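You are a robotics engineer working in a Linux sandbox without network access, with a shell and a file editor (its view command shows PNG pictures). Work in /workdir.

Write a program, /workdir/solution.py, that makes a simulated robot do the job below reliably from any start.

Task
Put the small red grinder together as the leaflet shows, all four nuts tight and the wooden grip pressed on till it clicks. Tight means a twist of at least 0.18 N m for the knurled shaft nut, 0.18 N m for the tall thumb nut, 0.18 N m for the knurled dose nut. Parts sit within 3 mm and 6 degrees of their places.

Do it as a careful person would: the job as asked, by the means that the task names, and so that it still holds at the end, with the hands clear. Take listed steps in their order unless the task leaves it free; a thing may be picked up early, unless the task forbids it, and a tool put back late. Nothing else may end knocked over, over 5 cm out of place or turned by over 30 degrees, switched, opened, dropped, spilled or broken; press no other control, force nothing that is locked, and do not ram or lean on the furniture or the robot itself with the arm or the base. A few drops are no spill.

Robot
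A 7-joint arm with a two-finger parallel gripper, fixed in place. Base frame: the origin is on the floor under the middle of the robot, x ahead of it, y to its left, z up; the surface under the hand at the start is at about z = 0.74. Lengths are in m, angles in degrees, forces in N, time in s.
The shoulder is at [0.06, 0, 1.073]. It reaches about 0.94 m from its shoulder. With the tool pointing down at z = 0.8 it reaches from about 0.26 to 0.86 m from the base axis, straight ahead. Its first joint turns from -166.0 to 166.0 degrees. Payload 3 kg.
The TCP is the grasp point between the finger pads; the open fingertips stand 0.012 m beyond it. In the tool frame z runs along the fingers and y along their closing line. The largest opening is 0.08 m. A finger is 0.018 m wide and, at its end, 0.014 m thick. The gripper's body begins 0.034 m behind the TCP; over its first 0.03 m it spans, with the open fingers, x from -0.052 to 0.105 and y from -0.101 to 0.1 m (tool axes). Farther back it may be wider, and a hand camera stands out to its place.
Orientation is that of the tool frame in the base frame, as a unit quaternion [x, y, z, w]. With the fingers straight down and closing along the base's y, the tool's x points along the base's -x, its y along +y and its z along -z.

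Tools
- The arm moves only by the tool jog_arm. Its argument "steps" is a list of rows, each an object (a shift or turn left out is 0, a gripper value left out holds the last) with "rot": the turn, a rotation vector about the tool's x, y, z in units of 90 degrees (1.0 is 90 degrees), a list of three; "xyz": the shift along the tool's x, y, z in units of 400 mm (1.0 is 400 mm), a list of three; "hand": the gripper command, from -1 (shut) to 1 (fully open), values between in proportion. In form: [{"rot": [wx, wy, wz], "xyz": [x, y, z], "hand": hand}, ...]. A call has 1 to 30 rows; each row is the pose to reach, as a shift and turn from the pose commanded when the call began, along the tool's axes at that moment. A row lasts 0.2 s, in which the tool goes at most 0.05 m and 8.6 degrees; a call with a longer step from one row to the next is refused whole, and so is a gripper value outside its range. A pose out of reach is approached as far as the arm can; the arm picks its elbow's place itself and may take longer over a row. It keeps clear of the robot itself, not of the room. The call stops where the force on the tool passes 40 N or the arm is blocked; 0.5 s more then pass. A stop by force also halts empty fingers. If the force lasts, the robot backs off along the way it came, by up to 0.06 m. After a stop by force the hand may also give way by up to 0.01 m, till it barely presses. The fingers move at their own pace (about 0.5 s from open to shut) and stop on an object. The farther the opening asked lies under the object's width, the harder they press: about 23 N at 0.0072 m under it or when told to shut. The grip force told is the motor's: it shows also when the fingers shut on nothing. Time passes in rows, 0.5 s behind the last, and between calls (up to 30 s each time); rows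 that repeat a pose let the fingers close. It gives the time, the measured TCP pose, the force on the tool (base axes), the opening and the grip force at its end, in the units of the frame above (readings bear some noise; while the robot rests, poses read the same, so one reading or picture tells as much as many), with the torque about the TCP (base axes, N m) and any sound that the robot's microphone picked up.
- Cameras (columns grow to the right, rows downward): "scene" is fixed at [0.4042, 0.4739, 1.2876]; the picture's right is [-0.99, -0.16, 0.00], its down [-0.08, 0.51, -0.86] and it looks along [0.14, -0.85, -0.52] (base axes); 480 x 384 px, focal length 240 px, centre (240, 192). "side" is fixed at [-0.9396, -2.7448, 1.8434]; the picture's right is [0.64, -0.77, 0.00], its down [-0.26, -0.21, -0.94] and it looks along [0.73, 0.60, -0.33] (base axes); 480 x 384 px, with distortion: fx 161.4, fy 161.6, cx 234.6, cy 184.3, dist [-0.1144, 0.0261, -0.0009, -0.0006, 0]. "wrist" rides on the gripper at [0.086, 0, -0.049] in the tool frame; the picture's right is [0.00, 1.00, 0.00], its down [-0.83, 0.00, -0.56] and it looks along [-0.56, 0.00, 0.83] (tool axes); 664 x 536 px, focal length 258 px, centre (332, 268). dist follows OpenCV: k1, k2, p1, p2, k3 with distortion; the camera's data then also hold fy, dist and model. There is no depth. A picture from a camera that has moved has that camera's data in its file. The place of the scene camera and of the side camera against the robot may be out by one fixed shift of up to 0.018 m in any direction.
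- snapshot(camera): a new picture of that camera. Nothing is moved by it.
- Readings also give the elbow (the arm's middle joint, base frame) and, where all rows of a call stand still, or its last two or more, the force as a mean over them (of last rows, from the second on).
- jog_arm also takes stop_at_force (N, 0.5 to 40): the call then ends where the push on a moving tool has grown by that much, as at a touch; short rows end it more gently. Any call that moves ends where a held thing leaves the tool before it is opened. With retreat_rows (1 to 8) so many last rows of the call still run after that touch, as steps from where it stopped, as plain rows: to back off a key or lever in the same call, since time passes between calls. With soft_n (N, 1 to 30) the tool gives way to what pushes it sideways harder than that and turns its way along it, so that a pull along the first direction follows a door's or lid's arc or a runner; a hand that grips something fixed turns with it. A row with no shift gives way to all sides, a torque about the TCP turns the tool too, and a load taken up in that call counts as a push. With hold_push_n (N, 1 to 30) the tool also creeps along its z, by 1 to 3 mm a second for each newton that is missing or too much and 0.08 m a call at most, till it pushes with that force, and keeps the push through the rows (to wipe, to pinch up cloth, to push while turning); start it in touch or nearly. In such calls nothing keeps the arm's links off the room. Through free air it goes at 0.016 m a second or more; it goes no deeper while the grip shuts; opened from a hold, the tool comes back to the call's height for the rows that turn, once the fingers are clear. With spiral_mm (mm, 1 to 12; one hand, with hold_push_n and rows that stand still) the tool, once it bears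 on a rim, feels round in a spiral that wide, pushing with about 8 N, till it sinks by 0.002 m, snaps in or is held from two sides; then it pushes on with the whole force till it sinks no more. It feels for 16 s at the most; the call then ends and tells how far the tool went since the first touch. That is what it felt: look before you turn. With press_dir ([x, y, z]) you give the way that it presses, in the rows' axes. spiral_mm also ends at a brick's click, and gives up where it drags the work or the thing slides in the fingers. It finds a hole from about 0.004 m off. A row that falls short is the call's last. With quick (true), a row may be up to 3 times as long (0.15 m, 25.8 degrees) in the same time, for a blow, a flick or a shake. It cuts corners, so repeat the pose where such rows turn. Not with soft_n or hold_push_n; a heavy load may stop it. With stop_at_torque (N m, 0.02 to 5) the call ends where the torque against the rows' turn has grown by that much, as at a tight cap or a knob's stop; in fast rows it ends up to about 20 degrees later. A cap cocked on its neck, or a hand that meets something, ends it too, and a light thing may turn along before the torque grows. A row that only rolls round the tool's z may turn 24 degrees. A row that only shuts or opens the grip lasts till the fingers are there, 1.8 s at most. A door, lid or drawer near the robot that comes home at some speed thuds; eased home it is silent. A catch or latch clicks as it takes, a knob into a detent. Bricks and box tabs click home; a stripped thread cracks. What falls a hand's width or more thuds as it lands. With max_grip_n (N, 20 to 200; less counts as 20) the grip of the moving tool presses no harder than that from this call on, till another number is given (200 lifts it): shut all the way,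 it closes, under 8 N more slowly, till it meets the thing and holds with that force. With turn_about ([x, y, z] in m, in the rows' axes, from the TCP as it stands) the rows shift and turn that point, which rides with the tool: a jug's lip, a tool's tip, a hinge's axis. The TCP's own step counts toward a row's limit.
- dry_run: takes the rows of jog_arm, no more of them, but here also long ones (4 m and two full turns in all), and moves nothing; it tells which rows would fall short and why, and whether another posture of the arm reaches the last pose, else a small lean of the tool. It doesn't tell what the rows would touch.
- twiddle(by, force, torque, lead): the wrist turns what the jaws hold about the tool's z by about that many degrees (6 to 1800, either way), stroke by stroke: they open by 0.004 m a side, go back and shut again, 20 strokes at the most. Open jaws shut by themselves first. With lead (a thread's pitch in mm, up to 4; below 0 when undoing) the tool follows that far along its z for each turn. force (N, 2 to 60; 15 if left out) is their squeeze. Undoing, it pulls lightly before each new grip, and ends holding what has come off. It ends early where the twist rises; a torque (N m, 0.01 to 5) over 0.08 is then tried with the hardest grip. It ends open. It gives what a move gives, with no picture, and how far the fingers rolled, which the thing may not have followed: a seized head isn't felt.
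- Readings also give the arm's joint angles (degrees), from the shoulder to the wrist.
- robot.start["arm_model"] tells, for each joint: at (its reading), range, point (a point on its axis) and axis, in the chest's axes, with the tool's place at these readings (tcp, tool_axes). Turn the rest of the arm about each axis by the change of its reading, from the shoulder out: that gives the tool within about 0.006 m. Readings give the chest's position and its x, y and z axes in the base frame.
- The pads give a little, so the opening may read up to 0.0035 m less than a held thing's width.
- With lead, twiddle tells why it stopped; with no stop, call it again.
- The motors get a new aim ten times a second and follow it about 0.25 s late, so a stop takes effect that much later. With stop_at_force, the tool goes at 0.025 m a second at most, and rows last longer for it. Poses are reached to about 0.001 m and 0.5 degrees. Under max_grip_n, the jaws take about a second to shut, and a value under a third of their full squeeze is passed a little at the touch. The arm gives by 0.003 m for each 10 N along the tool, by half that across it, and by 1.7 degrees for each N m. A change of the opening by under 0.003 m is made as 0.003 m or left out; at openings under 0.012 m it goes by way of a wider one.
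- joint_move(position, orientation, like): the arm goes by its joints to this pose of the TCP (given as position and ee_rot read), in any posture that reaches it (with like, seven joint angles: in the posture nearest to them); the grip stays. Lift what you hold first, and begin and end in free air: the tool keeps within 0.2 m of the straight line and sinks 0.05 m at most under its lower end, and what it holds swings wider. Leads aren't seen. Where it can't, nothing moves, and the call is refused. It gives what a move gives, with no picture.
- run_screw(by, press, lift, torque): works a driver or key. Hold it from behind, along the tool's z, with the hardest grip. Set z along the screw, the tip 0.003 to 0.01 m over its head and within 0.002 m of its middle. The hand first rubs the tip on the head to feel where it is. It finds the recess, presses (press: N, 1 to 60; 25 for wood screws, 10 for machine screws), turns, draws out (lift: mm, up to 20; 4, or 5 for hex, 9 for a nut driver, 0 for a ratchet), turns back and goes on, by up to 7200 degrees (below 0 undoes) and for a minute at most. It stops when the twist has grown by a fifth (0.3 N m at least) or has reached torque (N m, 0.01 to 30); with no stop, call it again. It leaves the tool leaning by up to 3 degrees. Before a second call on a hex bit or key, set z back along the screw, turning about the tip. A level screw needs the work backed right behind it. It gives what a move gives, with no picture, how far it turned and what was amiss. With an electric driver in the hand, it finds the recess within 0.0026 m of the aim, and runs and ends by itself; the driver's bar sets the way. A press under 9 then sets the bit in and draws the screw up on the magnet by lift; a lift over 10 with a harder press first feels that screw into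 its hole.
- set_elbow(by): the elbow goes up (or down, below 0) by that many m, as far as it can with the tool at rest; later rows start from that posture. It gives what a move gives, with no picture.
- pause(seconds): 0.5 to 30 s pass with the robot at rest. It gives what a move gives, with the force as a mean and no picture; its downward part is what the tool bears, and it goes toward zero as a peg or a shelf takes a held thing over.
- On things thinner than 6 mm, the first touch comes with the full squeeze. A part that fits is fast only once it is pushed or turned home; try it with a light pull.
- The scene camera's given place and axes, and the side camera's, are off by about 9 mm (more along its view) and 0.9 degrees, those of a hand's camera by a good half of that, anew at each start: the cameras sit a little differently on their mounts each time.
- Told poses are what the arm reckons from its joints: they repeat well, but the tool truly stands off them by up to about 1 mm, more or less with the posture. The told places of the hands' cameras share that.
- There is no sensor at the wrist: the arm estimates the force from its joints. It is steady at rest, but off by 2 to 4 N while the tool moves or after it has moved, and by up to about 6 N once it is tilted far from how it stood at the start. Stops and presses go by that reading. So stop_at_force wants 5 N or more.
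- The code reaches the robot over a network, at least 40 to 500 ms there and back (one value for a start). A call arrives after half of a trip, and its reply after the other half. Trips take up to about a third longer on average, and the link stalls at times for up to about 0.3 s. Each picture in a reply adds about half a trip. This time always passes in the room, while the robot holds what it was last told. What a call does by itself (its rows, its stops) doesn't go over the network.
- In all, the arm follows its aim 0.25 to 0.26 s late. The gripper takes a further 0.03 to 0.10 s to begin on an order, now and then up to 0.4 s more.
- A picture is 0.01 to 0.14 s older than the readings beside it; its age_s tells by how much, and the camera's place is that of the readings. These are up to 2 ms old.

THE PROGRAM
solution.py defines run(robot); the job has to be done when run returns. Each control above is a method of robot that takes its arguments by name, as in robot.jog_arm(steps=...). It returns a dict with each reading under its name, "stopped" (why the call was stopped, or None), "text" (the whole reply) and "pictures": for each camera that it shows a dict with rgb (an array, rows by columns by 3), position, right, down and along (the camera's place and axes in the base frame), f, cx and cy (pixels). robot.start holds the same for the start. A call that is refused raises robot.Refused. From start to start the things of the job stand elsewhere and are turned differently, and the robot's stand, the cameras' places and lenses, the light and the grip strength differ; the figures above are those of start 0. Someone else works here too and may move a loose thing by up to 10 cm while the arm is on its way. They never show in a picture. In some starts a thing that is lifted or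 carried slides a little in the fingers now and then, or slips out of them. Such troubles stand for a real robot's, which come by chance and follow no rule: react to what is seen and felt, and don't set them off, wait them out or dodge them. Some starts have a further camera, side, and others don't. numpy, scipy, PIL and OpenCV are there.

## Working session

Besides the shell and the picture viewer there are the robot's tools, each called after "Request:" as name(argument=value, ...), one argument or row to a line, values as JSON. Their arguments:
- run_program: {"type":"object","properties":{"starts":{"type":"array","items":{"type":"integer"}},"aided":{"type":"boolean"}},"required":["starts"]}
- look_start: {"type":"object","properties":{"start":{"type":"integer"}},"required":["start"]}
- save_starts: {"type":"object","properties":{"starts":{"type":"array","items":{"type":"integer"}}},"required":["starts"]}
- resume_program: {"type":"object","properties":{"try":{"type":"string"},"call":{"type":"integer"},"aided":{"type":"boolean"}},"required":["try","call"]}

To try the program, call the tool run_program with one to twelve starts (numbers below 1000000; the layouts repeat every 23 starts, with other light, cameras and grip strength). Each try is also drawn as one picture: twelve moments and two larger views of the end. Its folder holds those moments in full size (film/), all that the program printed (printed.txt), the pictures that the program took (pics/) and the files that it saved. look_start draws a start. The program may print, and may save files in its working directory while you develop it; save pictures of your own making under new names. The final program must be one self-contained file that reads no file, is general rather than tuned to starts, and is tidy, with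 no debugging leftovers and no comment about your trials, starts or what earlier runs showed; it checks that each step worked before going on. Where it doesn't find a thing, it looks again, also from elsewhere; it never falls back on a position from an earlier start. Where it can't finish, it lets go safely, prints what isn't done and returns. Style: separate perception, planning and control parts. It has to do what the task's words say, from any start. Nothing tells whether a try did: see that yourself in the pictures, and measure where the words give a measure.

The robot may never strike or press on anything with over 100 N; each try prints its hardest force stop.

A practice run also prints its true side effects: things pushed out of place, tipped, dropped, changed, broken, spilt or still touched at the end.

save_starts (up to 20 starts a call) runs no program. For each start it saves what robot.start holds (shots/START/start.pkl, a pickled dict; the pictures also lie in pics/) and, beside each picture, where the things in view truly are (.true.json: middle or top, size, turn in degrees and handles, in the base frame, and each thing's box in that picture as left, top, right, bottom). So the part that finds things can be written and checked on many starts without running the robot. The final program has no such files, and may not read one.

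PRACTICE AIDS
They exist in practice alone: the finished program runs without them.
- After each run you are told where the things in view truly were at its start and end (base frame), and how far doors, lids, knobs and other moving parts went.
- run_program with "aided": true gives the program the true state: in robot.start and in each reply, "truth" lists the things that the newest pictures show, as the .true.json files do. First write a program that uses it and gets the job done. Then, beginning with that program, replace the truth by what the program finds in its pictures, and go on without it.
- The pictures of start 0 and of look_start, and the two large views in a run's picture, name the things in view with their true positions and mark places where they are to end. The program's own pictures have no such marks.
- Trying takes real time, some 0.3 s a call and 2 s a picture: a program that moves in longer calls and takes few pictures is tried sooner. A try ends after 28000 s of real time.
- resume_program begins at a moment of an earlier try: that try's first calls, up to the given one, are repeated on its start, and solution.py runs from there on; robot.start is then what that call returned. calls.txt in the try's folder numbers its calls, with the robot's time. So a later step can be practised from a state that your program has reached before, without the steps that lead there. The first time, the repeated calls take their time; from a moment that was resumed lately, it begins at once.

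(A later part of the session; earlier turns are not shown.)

```bash
cd /workdir && cat src/f_plan.py
```

```text
def surface(shape, step):
    points = shape.skin(step)
    return np.float32(points[shape.distance(points) > -0.1 * step])


@functools.lru_cache(maxsize=None)
def finger_points(opening):
    return surface(Shape(*finger_blocks(opening, opening)), 4 * MM)


def placed(poses, points):
    """The points as each of the poses places them; x, y and z come first."""
    poses = np.float32(poses).transpose(1, 0, 2)[:3]
    return poses[..., :3] @ np.float32(points.T) + poses[..., 3:]


HAND_POINTS = surface(HAND, 11 * MM)
HAND_CORNERS = np.vstack([solid.hull() for solid in HAND.solids])
# Margins in mm, from the least that will do, and the cost of having none wider.
FINGER_MARGINS = ((1, 3.0), (2, 1.5), (3.5, 0.5), (6, 0.0))
HAND_MARGINS = ((3.5, 3.0), (7, 1.0), (13, 0.0))
PLAYS = ((6.5, 0.0), (4.5, 0.5), (2.8, 1.5))


class Relief:
    """The tops and undersides of things over a square of level cells."""

    def __init__(self, things, middle, reach, cell):
        self.low = np.float32(middle[:2]) - reach
        self.cell = cell
        self.size = int(2 * reach / cell)
        layers = np.full((2, self.size ** 2), -9, np.float32)
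        for thing in things:
            if (np.abs(thing.low + thing.high - 2 * middle) < thing.high - thing.low + 2 * reach)[:2].all():
                points = placed(thing.pose[None], thing.shape.skin(1.3 * cell))[:, 0]
                for layer, sign in zip(layers, (1, -1)):
                    np.maximum.at(layer, self.cells(points), sign * points[2])
        layers = layers.reshape(2, self.size, self.size)
        layers[:, [0, -1]] = layers[:, :, [0, -1]] = -9
        self.layers = [cv2.morphologyEx(layer, cv2.MORPH_CLOSE, np.ones((3, 3))) for layer in layers]
        self.grown = {}

    def cells(self, points):
        row, column = (np.clip((points[axis] - self.low[axis]) / self.cell, 0, self.size - 1).astype(np.int32)
                       for axis in (0, 1))
        return row * self.size + column

    def layer(self, index, margin):
        """The tops (0) or the negated undersides (1), grown by a margin in mm."""
        if (index, margin) not in self.grown:
            grow = cv2.dilate if margin > 0 else cv2.erode
            disc = cv2.getStructuringElement(cv2.MORPH_ELLIPSE, (2 * round(abs(margin) * MM / self.cell) + 1,) * 2)
            layer = grow(self.layers[index], disc) + np.float32(margin * MM)
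            layer[[0, -1]] = layer[:, [0, -1]] = -9
            self.grown[index, margin] = layer.ravel()
        return self.grown[index, margin]

    def crowding(self, points, margins, way=()):
        """The cost, for each set of points, of leaving by the corners of a way and then straight up."""
        costs = np.zeros(points.shape[1])
        stops = [np.zeros(3)] + [start + share * (end - start) for start, end in zip([np.zeros(3), *way], way)
                                 for share in (0.1, 0.25, 0.5, 0.75, 1)]
        for stop in stops:
            moved = points + np.float32(np.atleast_2d(stop)).T[..., None]
            cells, here = self.cells(moved), np.full(len(costs), np.inf)
            for margin, cost in margins:
                clear = moved[2] > self.layer(0, margin)[cells]
                if stop is not stops[-1]:
                    clear |= -moved[2] > self.layer(1, margin)[cells]
                here[clear.all(axis=1)] = cost
            costs = np.maximum(costs, here)
        return costs

    def clears(self, points, margin, way=()):
        return self.crowding(points, [(margin, 0.0)], way) == 0

    def covers(self, points):
        """Whether something hangs or lies over any of the points."""
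        undersides = -self.layer(1, -1.5)[self.cells(points)]
        return ((undersides > points[2] + 4 * MM) & (undersides < 8)).any()


class Room:
    """What the arm has to keep clear of: things, and a level floor."""

    def __init__(self, things, floor=TABLE):
        self.things = list(things)
        self.floor = floor
        self.reliefs = {}

    def without(self, thing):
        return Room([other for other in self.things if other is not thing], self.floor)

    def whole(self):
        return Relief(self.things, np.zeros(3), 1.2, 4 * MM)

    def about(self, point):
        key = tuple(np.round(point[:2] / 0.05))
        if key not in self.reliefs:
            self.reliefs[key] = Relief(self.things, np.r_[key, 0] * 0.05, 0.26, MM)
        return self.reliefs[key]

    def heights(self, points):
        return points[2].min(axis=-1) - self.floor

    def crowding(self, balls):
        """The cost, for each set of the arm's balls, of being so near to things."""
        gaps = balls[..., 2].min(axis=1) - self.floor
        for thing in self.things:
            near = ((balls > thing.low - 80 * MM) & (balls < thing.high + 80 * MM)).all(axis=2)
            if near.any():
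                np.minimum.at(gaps, np.nonzero(near)[0], thing.shape.distance(apply(inverse(thing.pose), balls[near])))
        return np.where(gaps > 51 * MM, 6 * np.maximum(0, (78 * MM - gaps) / (27 * MM)) ** 2, np.inf)


class Grasps:
    """Poses of the tool in a thing's frame. A row holds one grasp and those that the thing's symmetry makes of it."""

    def __init__(self, kind, grasps):
        poses, self.widths, self.costs = map(np.array, zip(*grasps))
        count = kind.folds or 36
        turns = np.array([frame(rotation=turn(Z * 2 * np.pi * index / count)) for index in range(count)])
        self.poses = turns @ poses[:, None]


@functools.lru_cache(maxsize=None)
def all_grasps(kind):
    """Every pinch across the thing's axis, with the tool leaning any way about the fingers' closing line."""
    leans = np.r_[0:45:5, 45:141 if kind.rolls else 61:7.5] * DEG
    grasps = []
    for hold, lean in itertools.product(kind.holds, np.r_[leans, -leans[1:]]):
        rotation = turn(Y * lean) @ np.diag([-1.0, 1, -1])
        lowest = hold.floor + 1.8 * MM + 8.6 * MM * np.cos(lean) + 9 * MM * abs(np.sin(lean))
        yaws = np.arange(0, 360 / kind.folds, 360 / hold.turns) * DEG if kind.folds else [0.0]
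        for (rank, height), place, back in itertools.product(
                enumerate(np.unique(np.maximum(hold.heights, lowest))), hold.places, hold.backs if lean else [0]):
            pose = frame(np.r_[place, height] + back * np.sign(lean) * X - PAD_MIDDLE * rotation[:, 2], rotation)
            line = apply(inverse(pose), np.r_[place, 0] + np.linspace(*hold.span, 100)[:, None] * Z)
            contact = np.mean(np.abs(line[:, ::2] - [0, PAD_MIDDLE]).max(axis=1) < 8.5 * MM) * np.ptp(hold.span)
            cost = hold.cost + 0.4 * rank + back / (6 * MM) + 2 * max(0.0, 1 - contact / (9 * MM))
            for yaw in yaws if contact > 4 * MM else ():
                turned = frame(rotation=turn(Z * yaw)) @ pose
                if kind.shape.distance(apply(turned, finger_points(hold.width + 2 * MM))).min() > 0.2 * MM:
                    grasps.append((turned, hold.width, cost))
    return Grasps(kind, grasps)


@functools.lru_cache(maxsize=None)
def slanting_grasps(kind):
    """Pinches of a lying thing by its ends or corners: good enough to shift it, but not to fit it."""
    skin, grasps = kind.shape.skin(MM), []
    skin = skin[np.abs(skin[:, 0]) < 3 * MM]
    for slant, height, lean, back in itertools.product(
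            np.arange(-70, 71, 10) * DEG, np.linspace(0.2, 0.8, 5) * kind.shape.high[2],
            np.arange(-40, 41, 10) * DEG, np.array([0, 3.5]) * MM):
        flat = turn(X * slant) @ np.array([-Y, Z, -X]).T
        strip = (skin - height * Z) @ flat
        strip = strip[np.abs(strip[:, 0]) < 9 * MM]
        ends = np.array([strip[side * strip[:, 1] > (side * strip[:, 1]).max() - 0.4 * MM].mean(axis=0) for side in (-1, 1)])
        width, skew = round(np.ptp(strip[:, 1]) / (2 * MM)) * 2 * MM, np.abs(ends[:, 0]).max()
        if skew < 5.5 * MM:
            pose = frame(height * Z + flat @ [0, ends[:, 1].mean(), -back], flat @ turn(Y * lean)) @ frame(-PAD_MIDDLE * Z)
            if kind.shape.distance(apply(pose, finger_points(width + 4 * MM))).min() > 0.2 * MM:
                grasps.append((pose, width, (skew + back) / (3 * MM)))
    return Grasps(kind, grasps)


class Access(NamedTuple):
    """How the hand gets at a thing: its way out when open, and its way out when it holds the thing."""
    cost: float
    thing: Thing
    grasp: np.ndarray
    joints: np.ndarray
    width: float
    opening: float
    open_way: tuple
    held_way: tuple


class Site:
    """The ways to get at a thing at one pose among others, worked out as they are asked for.

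    For a place where the thing is to be put, held_way says how it gets there.
    """

    def __init__(self, chain, others, thing, grasps, held_way=None, cost=0.0):
        self.chain = chain
        self.others = others
        self.thing = thing
        self.grasps = grasps
        self.held_way = held_way
        self.tools = thing.pose @ grasps.poses
        lean = np.arccos(np.clip(-self.tools[..., 2, 2], -1, 1))
        lowest = self.tools[..., 2, 3] + (self.tools[..., 2, :3] @ HAND_CORNERS.T).min(axis=-1) - others.floor
        self.costs = np.where(lean < 75 * DEG, cost + (lean / (30 * DEG)) ** 2, np.inf)
        self.costs += np.where(lowest > 3.5 * MM, np.maximum(0, 1 - lowest / (10 * MM)), np.inf)
        self.accesses = {}

    def own(self):
        return Relief([self.thing], self.thing.middle, self.thing.shape.span + 20 * MM, MM)

    def lifts(self):
        """The ways by which the thing itself can leave its place, and their costs."""
        if self.held_way is not None:
            return [(self.held_way, 0.0)]
        points = placed(self.thing.pose[None], self.thing.shape.skin(2 * MM))
        near, rise = self.others.about(self.thing.middle), 4 * MM * Z
        ways = [(rise, rise + 45 * MM * level(angle)) for angle in np.arange(0, 360, 30) * DEG]
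        return [((), 0.0)] * (not near.covers(points)) + [(way, 1.5) for way in ways if near.clears(points, -1.5, way)[0]]

    def best(self, rows):
        """For each row of grasps, the cheapest access or None."""
        fresh = [row for row in rows if row not in self.accesses]
        self.accesses.update(dict.fromkeys(fresh))
        for width in np.unique(self.grasps.widths[fresh]):
            wanted = np.isin(np.arange(len(self.costs)), fresh) & (self.grasps.widths == width)
            chosen = np.argwhere(np.isfinite(self.costs) & wanted[:, None])
            for (row, _), access in zip(chosen, self.assess(tuple(chosen.T), width) if len(chosen) else ()):
                if access.cost < (self.accesses[row].cost if self.accesses[row] else np.inf):
                    self.accesses[row] = access
        return [self.accesses[row] for row in rows]

    def assess(self, chosen, width):
        tools, near = self.tools[chosen], self.others.about(self.thing.middle)
        hand, shut = placed(tools, HAND_POINTS), placed(tools, finger_points(width))
        costs, openings, backed = np.full(len(tools), np.inf), np.zeros(len(tools)), np.zeros(len(tools), bool)
        back = -60 * MM * tools[:, :3, 2]
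        for slanting in (False, True):
            rest = np.flatnonzero((costs > 2) & (tools[:, 2, 2] > -0.98) if slanting else costs > 0)
            way = (back[rest],) if slanting else ()
            extra = slanting + near.crowding(hand[:, rest], HAND_MARGINS, way)
            extra[~self.own.clears(hand[:, rest], HAND_MARGINS[0][0], way)] = np.inf
            for play, cost in PLAYS:
                opening = max(width + 2 * play * MM, 13 * MM)
                live = extra + cost < costs[rest]
                index, live_way = rest[live], tuple(corner[live] for corner in way)
                fingers = placed(tools[index], finger_points(opening))
                total = extra[live] + cost + near.crowding(fingers, FINGER_MARGINS, live_way)
                better = (total < costs[index]) & self.own.clears(fingers, 1, live_way) & (self.others.heights(fingers) > MM)
                costs[index[better]], openings[index[better]], backed[index[better]] = total[better], opening, slanting
        lift = np.full(len(tools), -1)
        for number, (way, cost) in enumerate(self.lifts):
            rest = np.flatnonzero(np.isfinite(costs) & (lift < 0))
            extra = 0.5 * near.crowding(shut[:, rest], FINGER_MARGINS, way) + cost
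            good = np.isfinite(extra) & near.clears(hand[:, rest], HAND_MARGINS[0][0], way)
            costs[rest[good]] += extra[good]
            lift[rest[good]] = number
        costs[lift < 0] = np.inf
        joints, live = np.zeros((len(tools), 7)), lift >= 0
        if live.any():
            joints[live], slack = self.chain.solve(tools[live])
            costs[live] += (self.costs[chosen][live] + self.chain.strain(joints[live], slack)
                            + self.others.crowding(self.chain.links(joints[live])))
            if self.held_way:
                tools[:, :3, 3] += self.held_way[-1]
                costs[live] += self.chain.strain(*self.chain.solve(tools[live], joints[live]))
        return [Access(costs[index], self.thing, grasp, joints[index], width, openings[index],
                       (back[index],) if backed[index] else (), self.lifts[lift[index]][0] if live[index] else ())
                for index, grasp in enumerate(self.grasps.poses[chosen])]


class Transfer(NamedTuple):
    cost: float
    pick: Access
    place: Access


def pair(picks, places, limit=np.inf):
    """The cheapest way to take a thing from one of the picks to one of the places without letting go."""
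    costs, best = picks[0].grasps.costs, None
    for pick, place in itertools.product(picks, places) if picks[0].lifts else ():
        bounds = costs + pick.costs.min(axis=1) + place.costs.min(axis=1)
        order = np.argsort(bounds)
        for rows in np.array_split(order, 1 + pick.costs.size // 150):
            rows = rows[bounds[rows] < limit]
            if not len(rows):
                break
            rows = [row for row, first in zip(rows, pick.best(rows))
                    if first and costs[row] + first.cost + place.costs[row].min() < limit]
            for row, first, last in zip(rows, pick.best(rows), place.best(rows)):
                if last and costs[row] + first.cost + last.cost < limit:
                    best = Transfer(costs[row] + first.cost + last.cost, first, last)
                    limit = best.cost
    return best


def raised(tool, height):
    """The tool's pose lifted, if need be, till the fingertips are at that height."""
    return shifted(tool, max(0.0, height - apply(tool, finger_points(30 * MM))[:, 2].min()) * Z)


def gaze(target, distance, azimuth, lean):
    """A camera that looks at the target, leaning from straight down toward the azimuth."""
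    rotation = turn(Z * azimuth) @ turn(-Y * lean) @ np.array([Y, X, -Z])
    return frame(target - distance * rotation[:, 2], rotation)


class Planner:
    """Chooses grasps, places to look from and ways between them."""

    def __init__(self, chain):
        self.chain = chain
        self.shunned = []

    def seats(self, others, step, body, grasps):
        """The sites at which a step's part may be let go: on its seat or, where that is too tight, just above."""
        return [Site(self.chain, others, Thing(step.kind, shifted(step.landing(body), drop * Z)), grasps,
                     tuple(body[:3, :3] @ corner for corner in step.way), drop / (2.5 * MM)) for drop in step.drops]

    def spare_spot(self, others, thing):
        """The spot on the table that is farthest from other things and still in easy reach."""
        relief, body = Room(others.things + [thing]).whole, next(other for other in others.things if other.kind is BODY)
        spots = apply(body.pose, np.mgrid[-140:200:4, -500:501:4, 0:1].reshape(3, -1).T * MM)
        free, lofty = (cv2.distanceTransform(np.uint8(relief.layers[0] < top), cv2.DIST_L2, 5).ravel()[relief.cells(spots.T)]
                       * relief.cell for top in (0, TABLE + 40 * MM))
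        reach = np.linalg.norm((spots - self.chain.shoulder)[:, :2], axis=1)
        merits = (np.minimum(free, thing.shape.span + max(0.06, 2 * thing.shape.high[2])) + 0.4 * np.minimum(lofty, 0.15)
                  - 30 * (reach - 0.55) ** 4 - 0.02 * np.linalg.norm(spots - thing.middle, axis=1))
        return spots[merits.argmax()]

    def spare_places(self, others, thing, grasps):
        """Sites on a spare spot, with the thing turned every way in which it can rest."""
        spot = self.spare_spot(others, thing)
        rests = [(0, 0.0), (90, 0.0), (102, 0.5), (115, 1.5)] if thing.kind.rolls else [(0, 0.0)]
        return [Site(self.chain, others, Thing(thing.kind, frame(spot, turn(Z * yaw * DEG)) @ thing.kind.resting(tilt)),
                     grasps, (), cost)
                for tilt, cost in rests for yaw in (range(0, 360, 45) if tilt or thing.kind.folds else [0])]

    def picks(self, others, thing, grasps):
        """The sites at which the thing can be picked up. Grasps like those that have failed there cost more."""
        sites = [Site(self.chain, others, version, grasps) for version in thing.versions()]
        for site, tool in itertools.product(sites, self.shunned):
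            if np.linalg.norm(tool[:3, 3] - thing.middle) < thing.shape.span + 10 * MM:
                site.costs += 3 * np.exp(-((site.tools - tool)[..., :3, :3] ** 2).sum(axis=(2, 3)) / 0.4)
        return sites

    def placing(self, sites):
        """The best access at any of the sites, for a thing that is already held."""
        return min(filter(None, (site.best([0])[0] for site in sites)), key=lambda access: access.cost, default=None)

    def transfer(self, room, thing, step, body):
        """The next move that brings the thing to the step's seat, and whether it ends there.

        If it cannot go there at once, it is put down elsewhere to be gripped anew, or a neighbour is put aside.
        """
        others, grasps = room.without(thing), all_grasps(thing.kind)
        picks, seats = self.picks(others, thing, grasps), self.seats(others, step, body, grasps)
        direct = pair(picks, seats)
        if direct and direct.cost < 11:
            return direct, True
        move = self.freeing(room, thing) or self.detour(others, picks, seats, direct.cost + 3 if direct else np.inf)
        if not move and not direct and thing.lying:
            move = self.aside(room, thing, slanting_grasps(thing.kind))
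        return (move, False) if move else (direct, True)

    def detour(self, others, picks, seats, limit):
        """The best move to a spare place from which the thing can go on to its seat."""
        best, thing, grasps = None, picks[0].thing, picks[0].grasps
        for place in self.spare_places(others, thing, grasps):
            first = pair(picks, [place], limit)
            if first:
                settled = Thing(thing.kind, thing.kind.settled(place.thing.pose))
                second = pair(self.picks(others, settled, grasps), seats, min(limit - first.cost, 11))
                if second:
                    best, limit = first, 0.85 * (first.cost + second.cost)
        return best

    def aside(self, room, thing, grasps, limit=np.inf):
        others = room.without(thing)
        return pair(self.picks(others, thing, grasps), self.spare_places(others, thing, grasps), limit)

    def freeing(self, room, thing):
        """A move that takes away a loose neighbour that is in the way."""
        points, effort = thing.points(), self.effort(room.things, thing, 12)
        gaps = {other: other.shape.distance(apply(inverse(other.pose), points)).min() - (other.high[2] - TABLE)
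                for other in room.things if other.loose and other is not thing}
        near = [other for other in sorted(gaps, key=gaps.get) if gaps[other] < 0.05]
        for gone in [[other] for other in near] + [near] * (len(near) > 1):
            if self.effort([other for other in room.things if other not in gone], thing, 12) < effort - 2:
                for other in gone:
                    move = self.aside(room, other, all_grasps(other.kind), 12)
                    if move:
                        return move
        return None

    def effort(self, things, thing, limit):
        """The least cost of getting at the thing among the others, up to a limit."""
        sites = self.picks(Room(things).without(thing), thing, all_grasps(thing.kind))
        there_and_back = pair(sites, sites, 2 * limit)
        return there_and_back.pick.cost if there_and_back else limit

    def walled_in(self, room, thing, earlier, body):
        """Whether the parts of the earlier steps, once fitted, will be in the arm's way to the thing."""
        fixed = [other for other in room.things if not other.loose]
        later = self.effort(fixed + [Thing(step.kind, body @ step.seat) for step in earlier], thing, 12)
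        return later > 4 and later > self.effort(fixed, thing, 12) + 1.5

    def vantage(self, room, joints, mount, points, distance, earlier=(), leans=(34, 22, 46, 10, 58)):
        """A tool pose and posture from which the camera sees the points, from another side than the earlier views."""
        target = points.mean(axis=0)
        choices = list(itertools.product((1, 1.2, 1.45, 1.8), range(len(leans)), np.arange(0, 360, 20) * DEG))
        cameras = np.array([gaze(target, scale * distance, azimuth, leans[rank] * DEG) for scale, rank, azimuth in choices])
        tools = cameras @ inverse(mount.true)
        postures, slack = self.chain.solve(tools)
        moving = placed(tools, np.vstack([HAND_POINTS, finger_points(0.08)]))
        costs = (np.array([3 * (scale - 1) + 0.25 * rank for scale, rank, _ in choices])
                 + self.chain.strain(postures, slack) + 0.2 * np.abs(postures - joints).max(axis=1)
                 + 3 * room.crowding(self.chain.links(postures)))
        costs[~room.whole.clears(moving, 24) | (moving[2].min(axis=1) < max(room.floor, TABLE + 0.1) + 20 * MM)] = np.inf
        for view in earlier:
            angle = np.arccos(np.clip(cameras[:, :3, 2] @ unit(target - view.camera[:3, 3]), -1, 1))
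            costs += 4 * np.maximum(0, 1 - angle / (55 * DEG))
        screens = [(thing.shape, thing.pose) for thing in room.things if thing.high[2] > points[:, 2].min() + 20 * MM]
        best, limit = None, np.inf
        for index in np.argsort(costs):
            if costs[index] >= limit:
                break
            cost = costs[index] + 6 * screened(points, cameras[index, :3, 3], screens).mean()
            if cost < limit:
                best, limit = (tools[index], postures[index]), cost - 0.2
        return best

    def stance(self, room, strokes, opening):
        """Of some strokes (lists of tool poses), the one with the most room and ease, with its first posture."""
        tools = np.vstack(strokes)
        postures, slack = self.chain.solve(tools)
        near = room.about(tools[0, :3, 3])
        costs = (self.chain.strain(postures, slack) + room.crowding(self.chain.links(postures))
                 + near.crowding(placed(tools, HAND_POINTS), HAND_MARGINS)
                 + near.crowding(placed(tools, finger_points(opening)), FINGER_MARGINS)).reshape(len(strokes), -1).sum(axis=1)
        if costs.min() == np.inf:
            return None
        return strokes[costs.argmin()], postures[costs.argmin() * len(strokes[0])]

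    def swing(self, room, first, last, moving, margin, lowest):
        """The tool's poses as the joints go from one posture to another; None if things or a least height are in the way."""
        postures = np.linspace(first, last, 2 + int(np.abs(last - first).max() / (1.5 * DEG)))
        arc = self.chain.forward(postures)[0]
        points = placed(arc, moving)
        free = points[2].min() > lowest and room.whole.clears(points, margin).all()
        return arc if free and room.crowding(self.chain.links(postures)).max() < 1.5 + 30 / margin ** 2 else None

    def climb(self, room, tool, joints, height, moving):
        """The poses by which the tool gets up to a height, and the posture there.

        It rises straight as far as that is easy for the arm, and then at a slant toward easier reach.
        """
        rise = max(0.0, height - tool[2, 3])
        straight = np.array([shifted(tool, share * rise * Z) for share in np.linspace(0, 1, 2 + int(rise / 0.025))])
        postures, slack = self.chain.solve(straight, joints)
        easy = (slack > np.clip(slack[0] - DEG, 0, 6 * DEG)) & (postures[:, 3] < 158 * DEG)
        top = np.argmin(np.r_[easy[1:], False])
        if top == len(straight) - 1:
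            return straight[top:], postures[top]
        outward = (tool[:3, 3] - self.chain.shoulder) * [1, 1, 0]
        easier = heading(outward) + np.pi * (np.linalg.norm(outward) > 0.5)
        further, ends = self.chain.solve(np.array([
            shifted(straight[-1], shift * level(easier + side * DEG))
            for shift in (0.03, 0.06, 0.1, 0.16, 0.24) for side in (0, 30, -30, 60, -60)]), postures[top])
        for posture in further[self.chain.ease(further, ends) > 6 * DEG]:
            arc = self.swing(room, postures[top], posture, moving, 4, room.floor)
            if arc is not None:
                return np.vstack([straight[top:top + 1], arc[1:]]), posture
        top = np.argmin(np.r_[slack[1:] >= 0, False])
        return straight[top:top + 1], postures[top]

    def route(self, room, start, joints, goal, goal_joints, carried):
        """Legs of tool poses from start to goal: up, across as the joints swing, and down.

        carried are the points of the fingers and of what they hold, in the tool's frame. On the way
        across they stay above all that is loose, since it may have been moved.
        """
        moving = np.vstack([HAND_POINTS, carried])
        lowest = max(room.floor, TABLE + 0.1) + 15 * MM
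        for height in np.arange(min(start[2, 3], goal[2, 3]), TABLE + 0.6, 0.02):
            if all(placed(tool[None], moving)[2].min() + max(0.0, height - tool[2, 3]) > lowest for tool in (start, goal)):
                rising, first = self.climb(room, start, joints, height, moving)
                sinking, last = self.climb(room, goal, goal_joints, height, moving)
                arc = self.swing(room, first, last, moving, 16, lowest)
                if arc is not None:
                    return [rising[:1], np.vstack([rising[1:], arc[1:-1], sinking[::-1]]), goal[None]]
        return None
```

```bash
cd /workdir && cat src/h_hand.py src/i_job.py
```

```text
class Worker:
    """Moves about the table, looks at things, picks them up and puts them down."""

    def __init__(self, robot):
        self.arm = Arm(robot)
        self.planner = Planner(self.arm.chain)
        self.bench = None
        self.load = None
        self.grasp = None
        self.given_up = []

    @property
    def room(self):
        """Till the table has been surveyed, the hand stays above all that may stand on it."""
        if self.bench and self.bench.surveyed:
            return Room(self.bench.things)
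        return Room(self.bench.things if self.bench else [], TABLE + 0.27)

    # Moving

    def travel(self, goal, joints):
        """Goes to a pose by a free way. Near things it rises and sinks by feel."""
        arm, room, carried = self.arm, self.room, finger_points(round(self.arm.opening, 3))
        if self.load:
            carried = np.vstack([carried, apply(self.load.pose, self.load.shape.skin(6 * MM))])
        legs = self.planner.route(room, arm.aim, arm.joints, goal, joints, carried)
        if legs is None:
            raise Setback("there is no free way")
        ends = placed(np.array([arm.aim, goal]), np.vstack([HAND_POINTS, carried]))
        hemmed_in, tight = ~room.whole.clears(ends, 10) | [False, ends[2, 1].min() < TABLE + 0.1]
        arrived = (not hemmed_in or arm.feel(legs[0][0], 12, 5 * MM)) and arm.follow(legs[:2])
        self.check_load()
        if arrived:
            arm.raise_elbow(joints)
        if arrived and apart(arm.aim, goal)[0] > 1.5 * MM:
            arrived = arm.feel(goal, 8, 5 * MM) if tight else arm.follow(legs[2:])
            self.check_load()
        if not arrived or apart(arm.pose, goal)[0] > 6 * MM:
            raise Setback("the arm was stopped on its way")

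    def unwind(self):
        """If the shoulder has swung round, sets it right, high above everything."""
        if self.arm.flipped:
            self.upright(0.5 * level(heading(self.arm.pose[:3, 3])) + (TABLE + 0.42) * Z, self.arm.opening, 0)
            self.arm.take_posture(self.arm.chain.solve(self.arm.pose[None])[0][0])

    def check_load(self):
        if self.load and abs(self.arm.opening - self.load.opening) > min(5 * MM, self.load.opening / 2):
            raise Setback(f"the {self.load.kind.name} has slipped")

    def leave(self, way, height):
        """Draws the tool out by the corners of a way, then up till the fingers are so high."""
        start = self.arm.aim
        for corner in way:
            self.arm.feel(shifted(start, corner), 12)
        self.arm.feel(raised(self.arm.aim, height), 12)

    # Looking

    def views(self, points, distance, count=1, earlier=(), **wishes):
        """Pictures of the points from so many sides."""
        views = []
        for _ in range(count):
            stance = self.planner.vantage(self.room, self.arm.joints, self.arm.mount, points, distance,
                                          [*earlier, *views], **wishes)
            if stance:
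                self.travel(*stance)
                views.append(self.arm.look())
        return views

    def explore(self):
        """Finds the grinder, calibrates the camera on it and surveys the table."""
        arm = self.arm
        body = find_body(View(arm.robot.start["pictures"]["wrist"], arm.pose, arm.opening, arm.mount))
        ahead = heading(arm.pose[:3, 3])
        for reach, azimuth in itertools.product((0.62, 0.5, 0.75), ahead + np.radians([0, 40, -40, -80, 80])):
            if body is None:
                for view in self.views(np.array([reach * level(azimuth) + (TABLE + 0.1) * Z]), 0.4):
                    body = find_body(view)
        if body is None:
            raise Setback("the grinder is not to be seen")
        bench = self.bench = Bench(body)
        views = self.views(apply(body, np.array([[45, 0, 190]]) * MM), 0.2, 5)
        bench.calibrate(views)
        views += self.survey()
        bench.things += find_easels(bench.body.pose, views) + [Thing(NEXT_TABLE, bench.body.pose)]
        bench.search(views, 0.5)
        bench.search(views, 0.3)
        bench.surveyed = True
        self.seek()

    def survey(self, distance=0.38, earlier=(), leans=(22, 34, 10, 46)):
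        patch = np.array(list(itertools.product((-60, 0, 60), (-80, 0, 80), [5])))
        places = ([(180, y, 0) for y in range(-450, 451, 225)] + [(-50, y, 0) for y in (420, 180)]
                  + [(-150, 0, 0)] + [(-50, y, 0) for y in (-180, -420)])
        return [view for place in places for view in
                self.views(apply(self.bench.body.pose, (patch + place) * MM), distance, 1, earlier, leans=leans)]

    def seek(self, about=None):
        """Looks for whatever is missing: near a point, then all over the table, then once more from other sides."""
        bench = self.bench
        if bench.missing and about is not None:
            patch = about * [1, 1, 0] + np.array([0.08 * level(angle) + (TABLE + 0.01) * Z for angle in range(6)])
            bench.search(self.views(patch, 0.3, 3), 0.5, about)
        for distance, leans in ((0.3, (22, 34, 10, 46)), (0.3, (46, 34, 58, 22))):
            if any(kind not in self.given_up for kind in bench.missing):
                views = self.survey(distance, leans=leans)
                bench.search(views, 0.5)
                bench.search(views, 0.3)
        self.given_up = list(bench.missing)

    def examine(self, points, distance, count):
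        """Has a close look at a place on the table, and at the loose things around it."""
        views = self.views(points, distance, count)
        if not self.bench.review(views, points.mean(axis=0)):
            self.seek(points.mean(axis=0))
            raise Setback("something is not where it was")
        return views

    # Handling

    def pick(self, access, views):
        """Grips a thing that the views show and lifts it a little."""
        arm, planned = self.arm, access.thing
        thing = min(self.bench.loose(planned.kind), key=lambda other: np.linalg.norm(other.middle - planned.middle))
        name, back, clear = thing.kind.name, (0, *access.open_way)[-1], thing.high[2] + 25 * MM
        arm.spread(access.opening)
        self.travel(raised(shifted(planned.pose @ access.grasp, back), clear), access.joints)
        view = arm.look()
        there = self.bench.confirm(thing, [view]) is not False and self.bench.confirm(thing, views + [view])
        pose = min((version.pose for version in thing.versions()), key=lambda pose: apart(pose, planned.pose)[1])
        if not there or np.greater(apart(pose, planned.pose), (3 * MM, 8 * DEG)).any():
            raise Setback(f"the {name} is not where it was")
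        tool = pose @ access.grasp
        arm.follow([[raised(shifted(tool, back), clear - 8 * MM)]])
        try:
            if not all(arm.feel(shifted(tool, corner), step=3 * MM) for corner in (*access.open_way, 0)):
                raise Setback(f"something is in the way to the {name}")
            arm.spread(0)
            if not max(access.width - 4.5 * MM, 0.7 * MM) < arm.opening < access.width + 2.5 * MM:
                raise Setback(f"the fingers did not close well on the {name}")
            view = arm.look()
            miss = apply(inverse(tool), view.tool[:3, 3]) * [1, 0, 1]
            self.load, self.grasp = Load(thing.kind, frame(-miss) @ inverse(access.grasp), view), access.grasp
        except Setback:
            self.planner.shunned.append(tool)
            arm.spread(access.opening)
            self.leave(access.open_way, clear)
            raise
        self.bench.things.remove(thing)
        start = arm.aim
        for corner in (*access.held_way, (0, *access.held_way)[-1] + 25 * MM * Z):
            arm.feel(shifted(start, corner), 12)
            self.check_load()

    def replan(self, sites):
        """The best access for the load as it now sits in the fingers; sites gives the places for some grasps."""
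        self.grasp = inverse(self.load.pose)
        access = self.planner.placing(sites(Grasps(self.load.kind, [(self.grasp, self.load.opening + MM, 0.0)])))
        if access is None:
            raise Setback(f"the {self.load.kind.name} cannot be placed as it is held")
        return access

    def bring(self, access, height, sites):
        """Carries the load till its foot is at that height over its place, and looks how it sits in the fingers.

        Gives the access, chosen anew if the load has slid, the tool's pose at the place, and the view.
        """
        for _ in range(5):
            place = access.thing.pose @ access.grasp @ inverse(self.grasp)
            hover = shifted(place, (0, *access.held_way)[-1])
            self.travel(shifted(hover, max(12 * MM, height - hover[2, 3]) * Z) @ inverse(self.load.pose), access.joints)
            view = self.arm.look()
            if self.load.track(view) < 0.4:
                raise Setback(f"the {self.load.kind.name} has shifted in the fingers")
            if np.less(apart(self.load.pose, inverse(self.grasp)), (2.5 * MM, 3 * DEG)).all():
                return access, place @ inverse(self.load.pose), view
            access = self.replan(sites)
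        raise Setback(f"the {self.load.kind.name} keeps sliding in the fingers")

    def release(self, access, thing):
        self.arm.spread(access.opening)
        self.load = None
        self.bench.things.append(thing)
        self.leave(access.open_way, thing.high[2] + 20 * MM)

    def spare_places(self, grasps):
        return self.planner.spare_places(self.room, Thing(self.load.kind, self.arm.pose @ self.load.pose), grasps)

    def set_down(self, access):
        """Puts the load on the table."""
        access, tool, _ = self.bring(access, access.thing.pose[2, 3] + 25 * MM, self.spare_places)
        self.arm.feel(shifted(tool, -2 * MM * Z), 5, 2 * MM)
        self.check_load()
        self.release(access, Thing(self.load.kind, self.load.kind.settled(access.thing.pose), loose=True))

    def shift(self, move):
        """Moves a loose thing to a spare place, once that is seen to be still free."""
        self.examine(move.place.thing.points(), 0.28, 1)
        thing = move.pick.thing
        self.pick(move.pick, self.examine(thing.points(), 0.17 + thing.shape.span, 2))
        self.set_down(move.place)

    def recover(self):
        """After a setback: frees the hand, and finds again what it held."""
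        if self.load and self.arm.opening > 0.7 * MM:
            try:
                self.load.opening = self.arm.opening
                self.set_down(self.replan(self.spare_places))
            except Setback as setback:
                print(setback)
                self.put_down_blindly()
        if self.load:
            self.bench.missing.append(self.load.kind)
            self.load = None
            self.seek(self.arm.pose[:3, 3])

    def put_down_blindly(self):
        """Lowers whatever is in the fingers onto a spare spot till it touches, and lets go."""
        arm = self.arm
        if self.load and arm.opening > 0.7 * MM:
            spot = self.planner.spare_spot(self.room, Thing(self.load.kind, arm.pose @ self.load.pose))
            tool = self.upright(spot + 15 * MM * Z, arm.opening, 2 * self.load.shape.span)
            arm.feel(tool, 5, 2 * MM)
            arm.spread(arm.opening + 14 * MM)
            self.leave((), TABLE + 0.12)

    def upright(self, point, opening, above):
        """Goes so far above a point with the tool pointing down; gives the tool's pose at the point."""
        strokes = [[frame(point, turn(Z * yaw * DEG) @ np.diag([-1.0, 1, -1]))] for yaw in range(0, 360, 15)]
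        (tool,), joints = self.stance(self.room, strokes, opening)
        self.travel(shifted(tool, above * Z), joints)
        return tool

    def stance(self, room, strokes, opening):
        stance = self.planner.stance(room, strokes, opening)
        if stance is None:
            raise Setback("there is no room for the hand")
        return stance


class Fitter(Worker):
    """Does the job: fits the parts one by one, and checks each."""

    def insert(self, step, access):
        """Lowers the load onto its seat and lets go; gives the part."""
        arm, bench, body = self.arm, self.bench, self.bench.body.pose
        entry = (body @ step.seat)[2, 3] + step.entry
        for _ in range(3):
            access, tool, view = self.bring(access, entry + 12 * MM,
                                            lambda grasps: self.planner.seats(self.room, step, body, grasps))
            tool = bench.sighted_body([view], [(self.load.shape, view.tool @ self.load.pose)]) @ inverse(body) @ tool
            depth, dropped = entry - access.thing.pose[2, 3], access.thing.pose[2, 3] > step.landing(body)[2, 3] + MM
            corners = [shifted(tool, corner) for corner in access.held_way[::-1]]
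            arm.follow([[shifted((corners + [tool])[0], (depth + 4 * MM) * Z)]])
            goal = shifted(tool, (0 if dropped else -1.5 * MM) * Z)
            for pose in corners + [goal]:
                arm.feel(pose, step=2 * MM)
            self.check_load()
            if arm.pose[2, 3] - tool[2, 3] > 2.5 * MM and not corners:
                arm.search_hole(8)
                self.check_load()
                arm.feel(frame(np.r_[arm.aim[:2, 3], goal[2, 3]], goal[:3, :3]), step=2 * MM)
            if arm.pose[2, 3] - tool[2, 3] < max(2.5 * MM, depth - 12 * MM) and np.linalg.norm((arm.pose - tool)[:2, 3]) < 6 * MM:
                part = Thing(step.kind, step.landing(body))
                self.release(access, part)
                return part
            for pose in corners[::-1]:
                arm.feel(pose, 12)
        self.planner.shunned.append(tool)
        raise Setback(f"the {step.kind.name} does not go in")

    def sits(self, part, step, pose):
        """Looks whether the part is at that pose on the grinder. If it is not, it counts as loose or lost."""
        bench = self.bench
        part.move(pose)
        views = []
        for count in (2, 1):
            views += self.views(part.points(), 0.13 + part.shape.span, count, views, leans=(46, 34, 58, 22))
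            part.move(pose)
            shows = bench.inspect(part, views, step.entry)
            if shows and step.takes(part.pose, pose):
                part.move(pose)
                return True
        part.loose = True
        if not shows:
            bench.things.remove(part)
            bench.missing.append(part.kind)
            self.seek(pose[:3, 3])
        return False

    def screw(self, step, nut):
        """Runs a nut down its thread; tells whether it came to be tight."""
        arm, opening = self.arm, 2 * nut.shape.high[0] + 12 * MM
        arm.spread(opening)
        tool = self.upright(nut.pose[:3, 3] + (nut.shape.high[2] + 3.5 * MM) * Z, opening, 25 * MM)
        tight, lowest = False, tool[2, 3] - (nut.pose[2, 3] - (self.bench.body.pose @ step.seat)[2, 3]) - 2 * MM
        if arm.feel(tool):
            for _ in range(5):
                if not tight and arm.pose[2, 3] > lowest:
                    tight = arm.twiddle(1800)
        self.leave((), nut.high[2] + 20 * MM)
        return tight

    def press(self, step, part):
        """Presses a part home with the shut fingers; tells whether it has clicked."""
        arm, top = self.arm, (self.bench.body.pose @ step.seat)[2, 3] + part.shape.high[2]
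        arm.spread(0)
        tool = self.upright(np.r_[part.pose[:2, 3], top + 26 * MM], 0, 15 * MM)
        arm.feel(shifted(tool, -15 * MM * Z), step=2 * MM)
        goal = shifted(tool, -25 * MM * Z)
        arm.follow([[goal]], apart(arm.aim, goal)[0] / 29, stop_at_force=30)
        self.leave((), part.high[2] + 20 * MM)
        return bool(arm.sounds)

    def push(self, step, part):
        """Pushes the tray to the end of its rails with the shut fingers; tells whether it got there."""
        arm, body = self.arm, self.bench.body.pose
        strokes = []
        for place, roll, leans in itertools.product((0, -20, 20), (0, -15, 15), ((0, 10), (0, 18), (10, 25))):
            corner = body @ step.seat @ frame((part.shape.high[0], place * MM, 10 * MM))
            strokes.append([corner @ frame(short * X, turn(X * roll * DEG) @ turn(Y * lean * DEG) @ turn(X * np.pi))
                            @ frame((9 * MM, 0, -12 * MM)) for short, lean in zip((step.offset[0] + 10 * MM, 0), leans)])
        (start, end), joints = self.stance(self.room.without(part), strokes, 0)
        arm.spread(0)
        self.travel(shifted(start, 25 * MM * Z), joints)
        if arm.feel(start):
            arm.feel(shifted(end, -8 * MM * body[:3, 0]), 8, 2 * MM)
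        home = apart(arm.pose, end)[0] < 6 * MM
        self.leave([12 * MM * body[:3, 0]], part.high[2] + 20 * MM)
        return home

    def attempt(self, step):
        """One go at a step, or at making it possible; tells whether the step is done."""
        bench, body = self.bench, self.bench.body.pose
        if not bench.loose(step.kind):
            self.seek()
        if not bench.loose(step.kind):
            raise Setback(f"the {step.kind.name} is not to be seen")
        thing = min(bench.loose(step.kind), key=lambda thing: self.planner.effort(bench.things, thing, 12))
        views = self.examine(thing.points(), 0.17 + thing.shape.span, 2)
        move, direct = self.planner.transfer(self.room, thing, step, body)
        if move is None:
            raise Setback(f"the hand cannot get at the {step.kind.name}")
        if not direct:
            self.shift(move)
            return False
        self.pick(move.pick, views)
        self.arm.sounds.clear()
        part = self.insert(step, move.place)
        if not self.sits(part, step, step.landing(body)):
            raise Setback(f"the {step.kind.name} does not sit right")
        if step.finish:
            done = any(getattr(self, step.finish)(step, part) for _ in range(3))
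            if not (self.sits(part, step, body @ step.seat) and done):
                part.loose = True
                raise Setback(f"the {step.kind.name} is not home")
        bench.fitted.append(part)
        return True

    def persist(self, task, tries):
        """Repeats a task till it tells that it is done, recovering from each setback."""
        for _ in range(tries):
            try:
                self.recover()
                self.unwind()
                if task():
                    return True
            except Setback as setback:
                print(setback)
        return False

    def fit(self, step):
        return self.persist(lambda: self.attempt(step), 12)

    def fetch_early(self):
        """Puts aside a part that could not be reached later, over the parts before it; tells whether none is left."""
        for index, step in enumerate(STEPS):
            for thing in self.bench.loose(step.kind):
                if self.planner.walled_in(self.room, thing, STEPS[:index], self.bench.body.pose):
                    move = self.planner.aside(self.room, thing, all_grasps(thing.kind))
                    if move:
                        self.shift(move)
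                        return False
        return True

    def assemble(self):
        self.explore()
        self.persist(self.fetch_early, 6)
        for step in STEPS:
            if not self.fit(step):
                print("not done:", step.kind.name)
                break
        self.persist(lambda: True, 3)


def run(robot):
    Fitter(robot).assemble()
```

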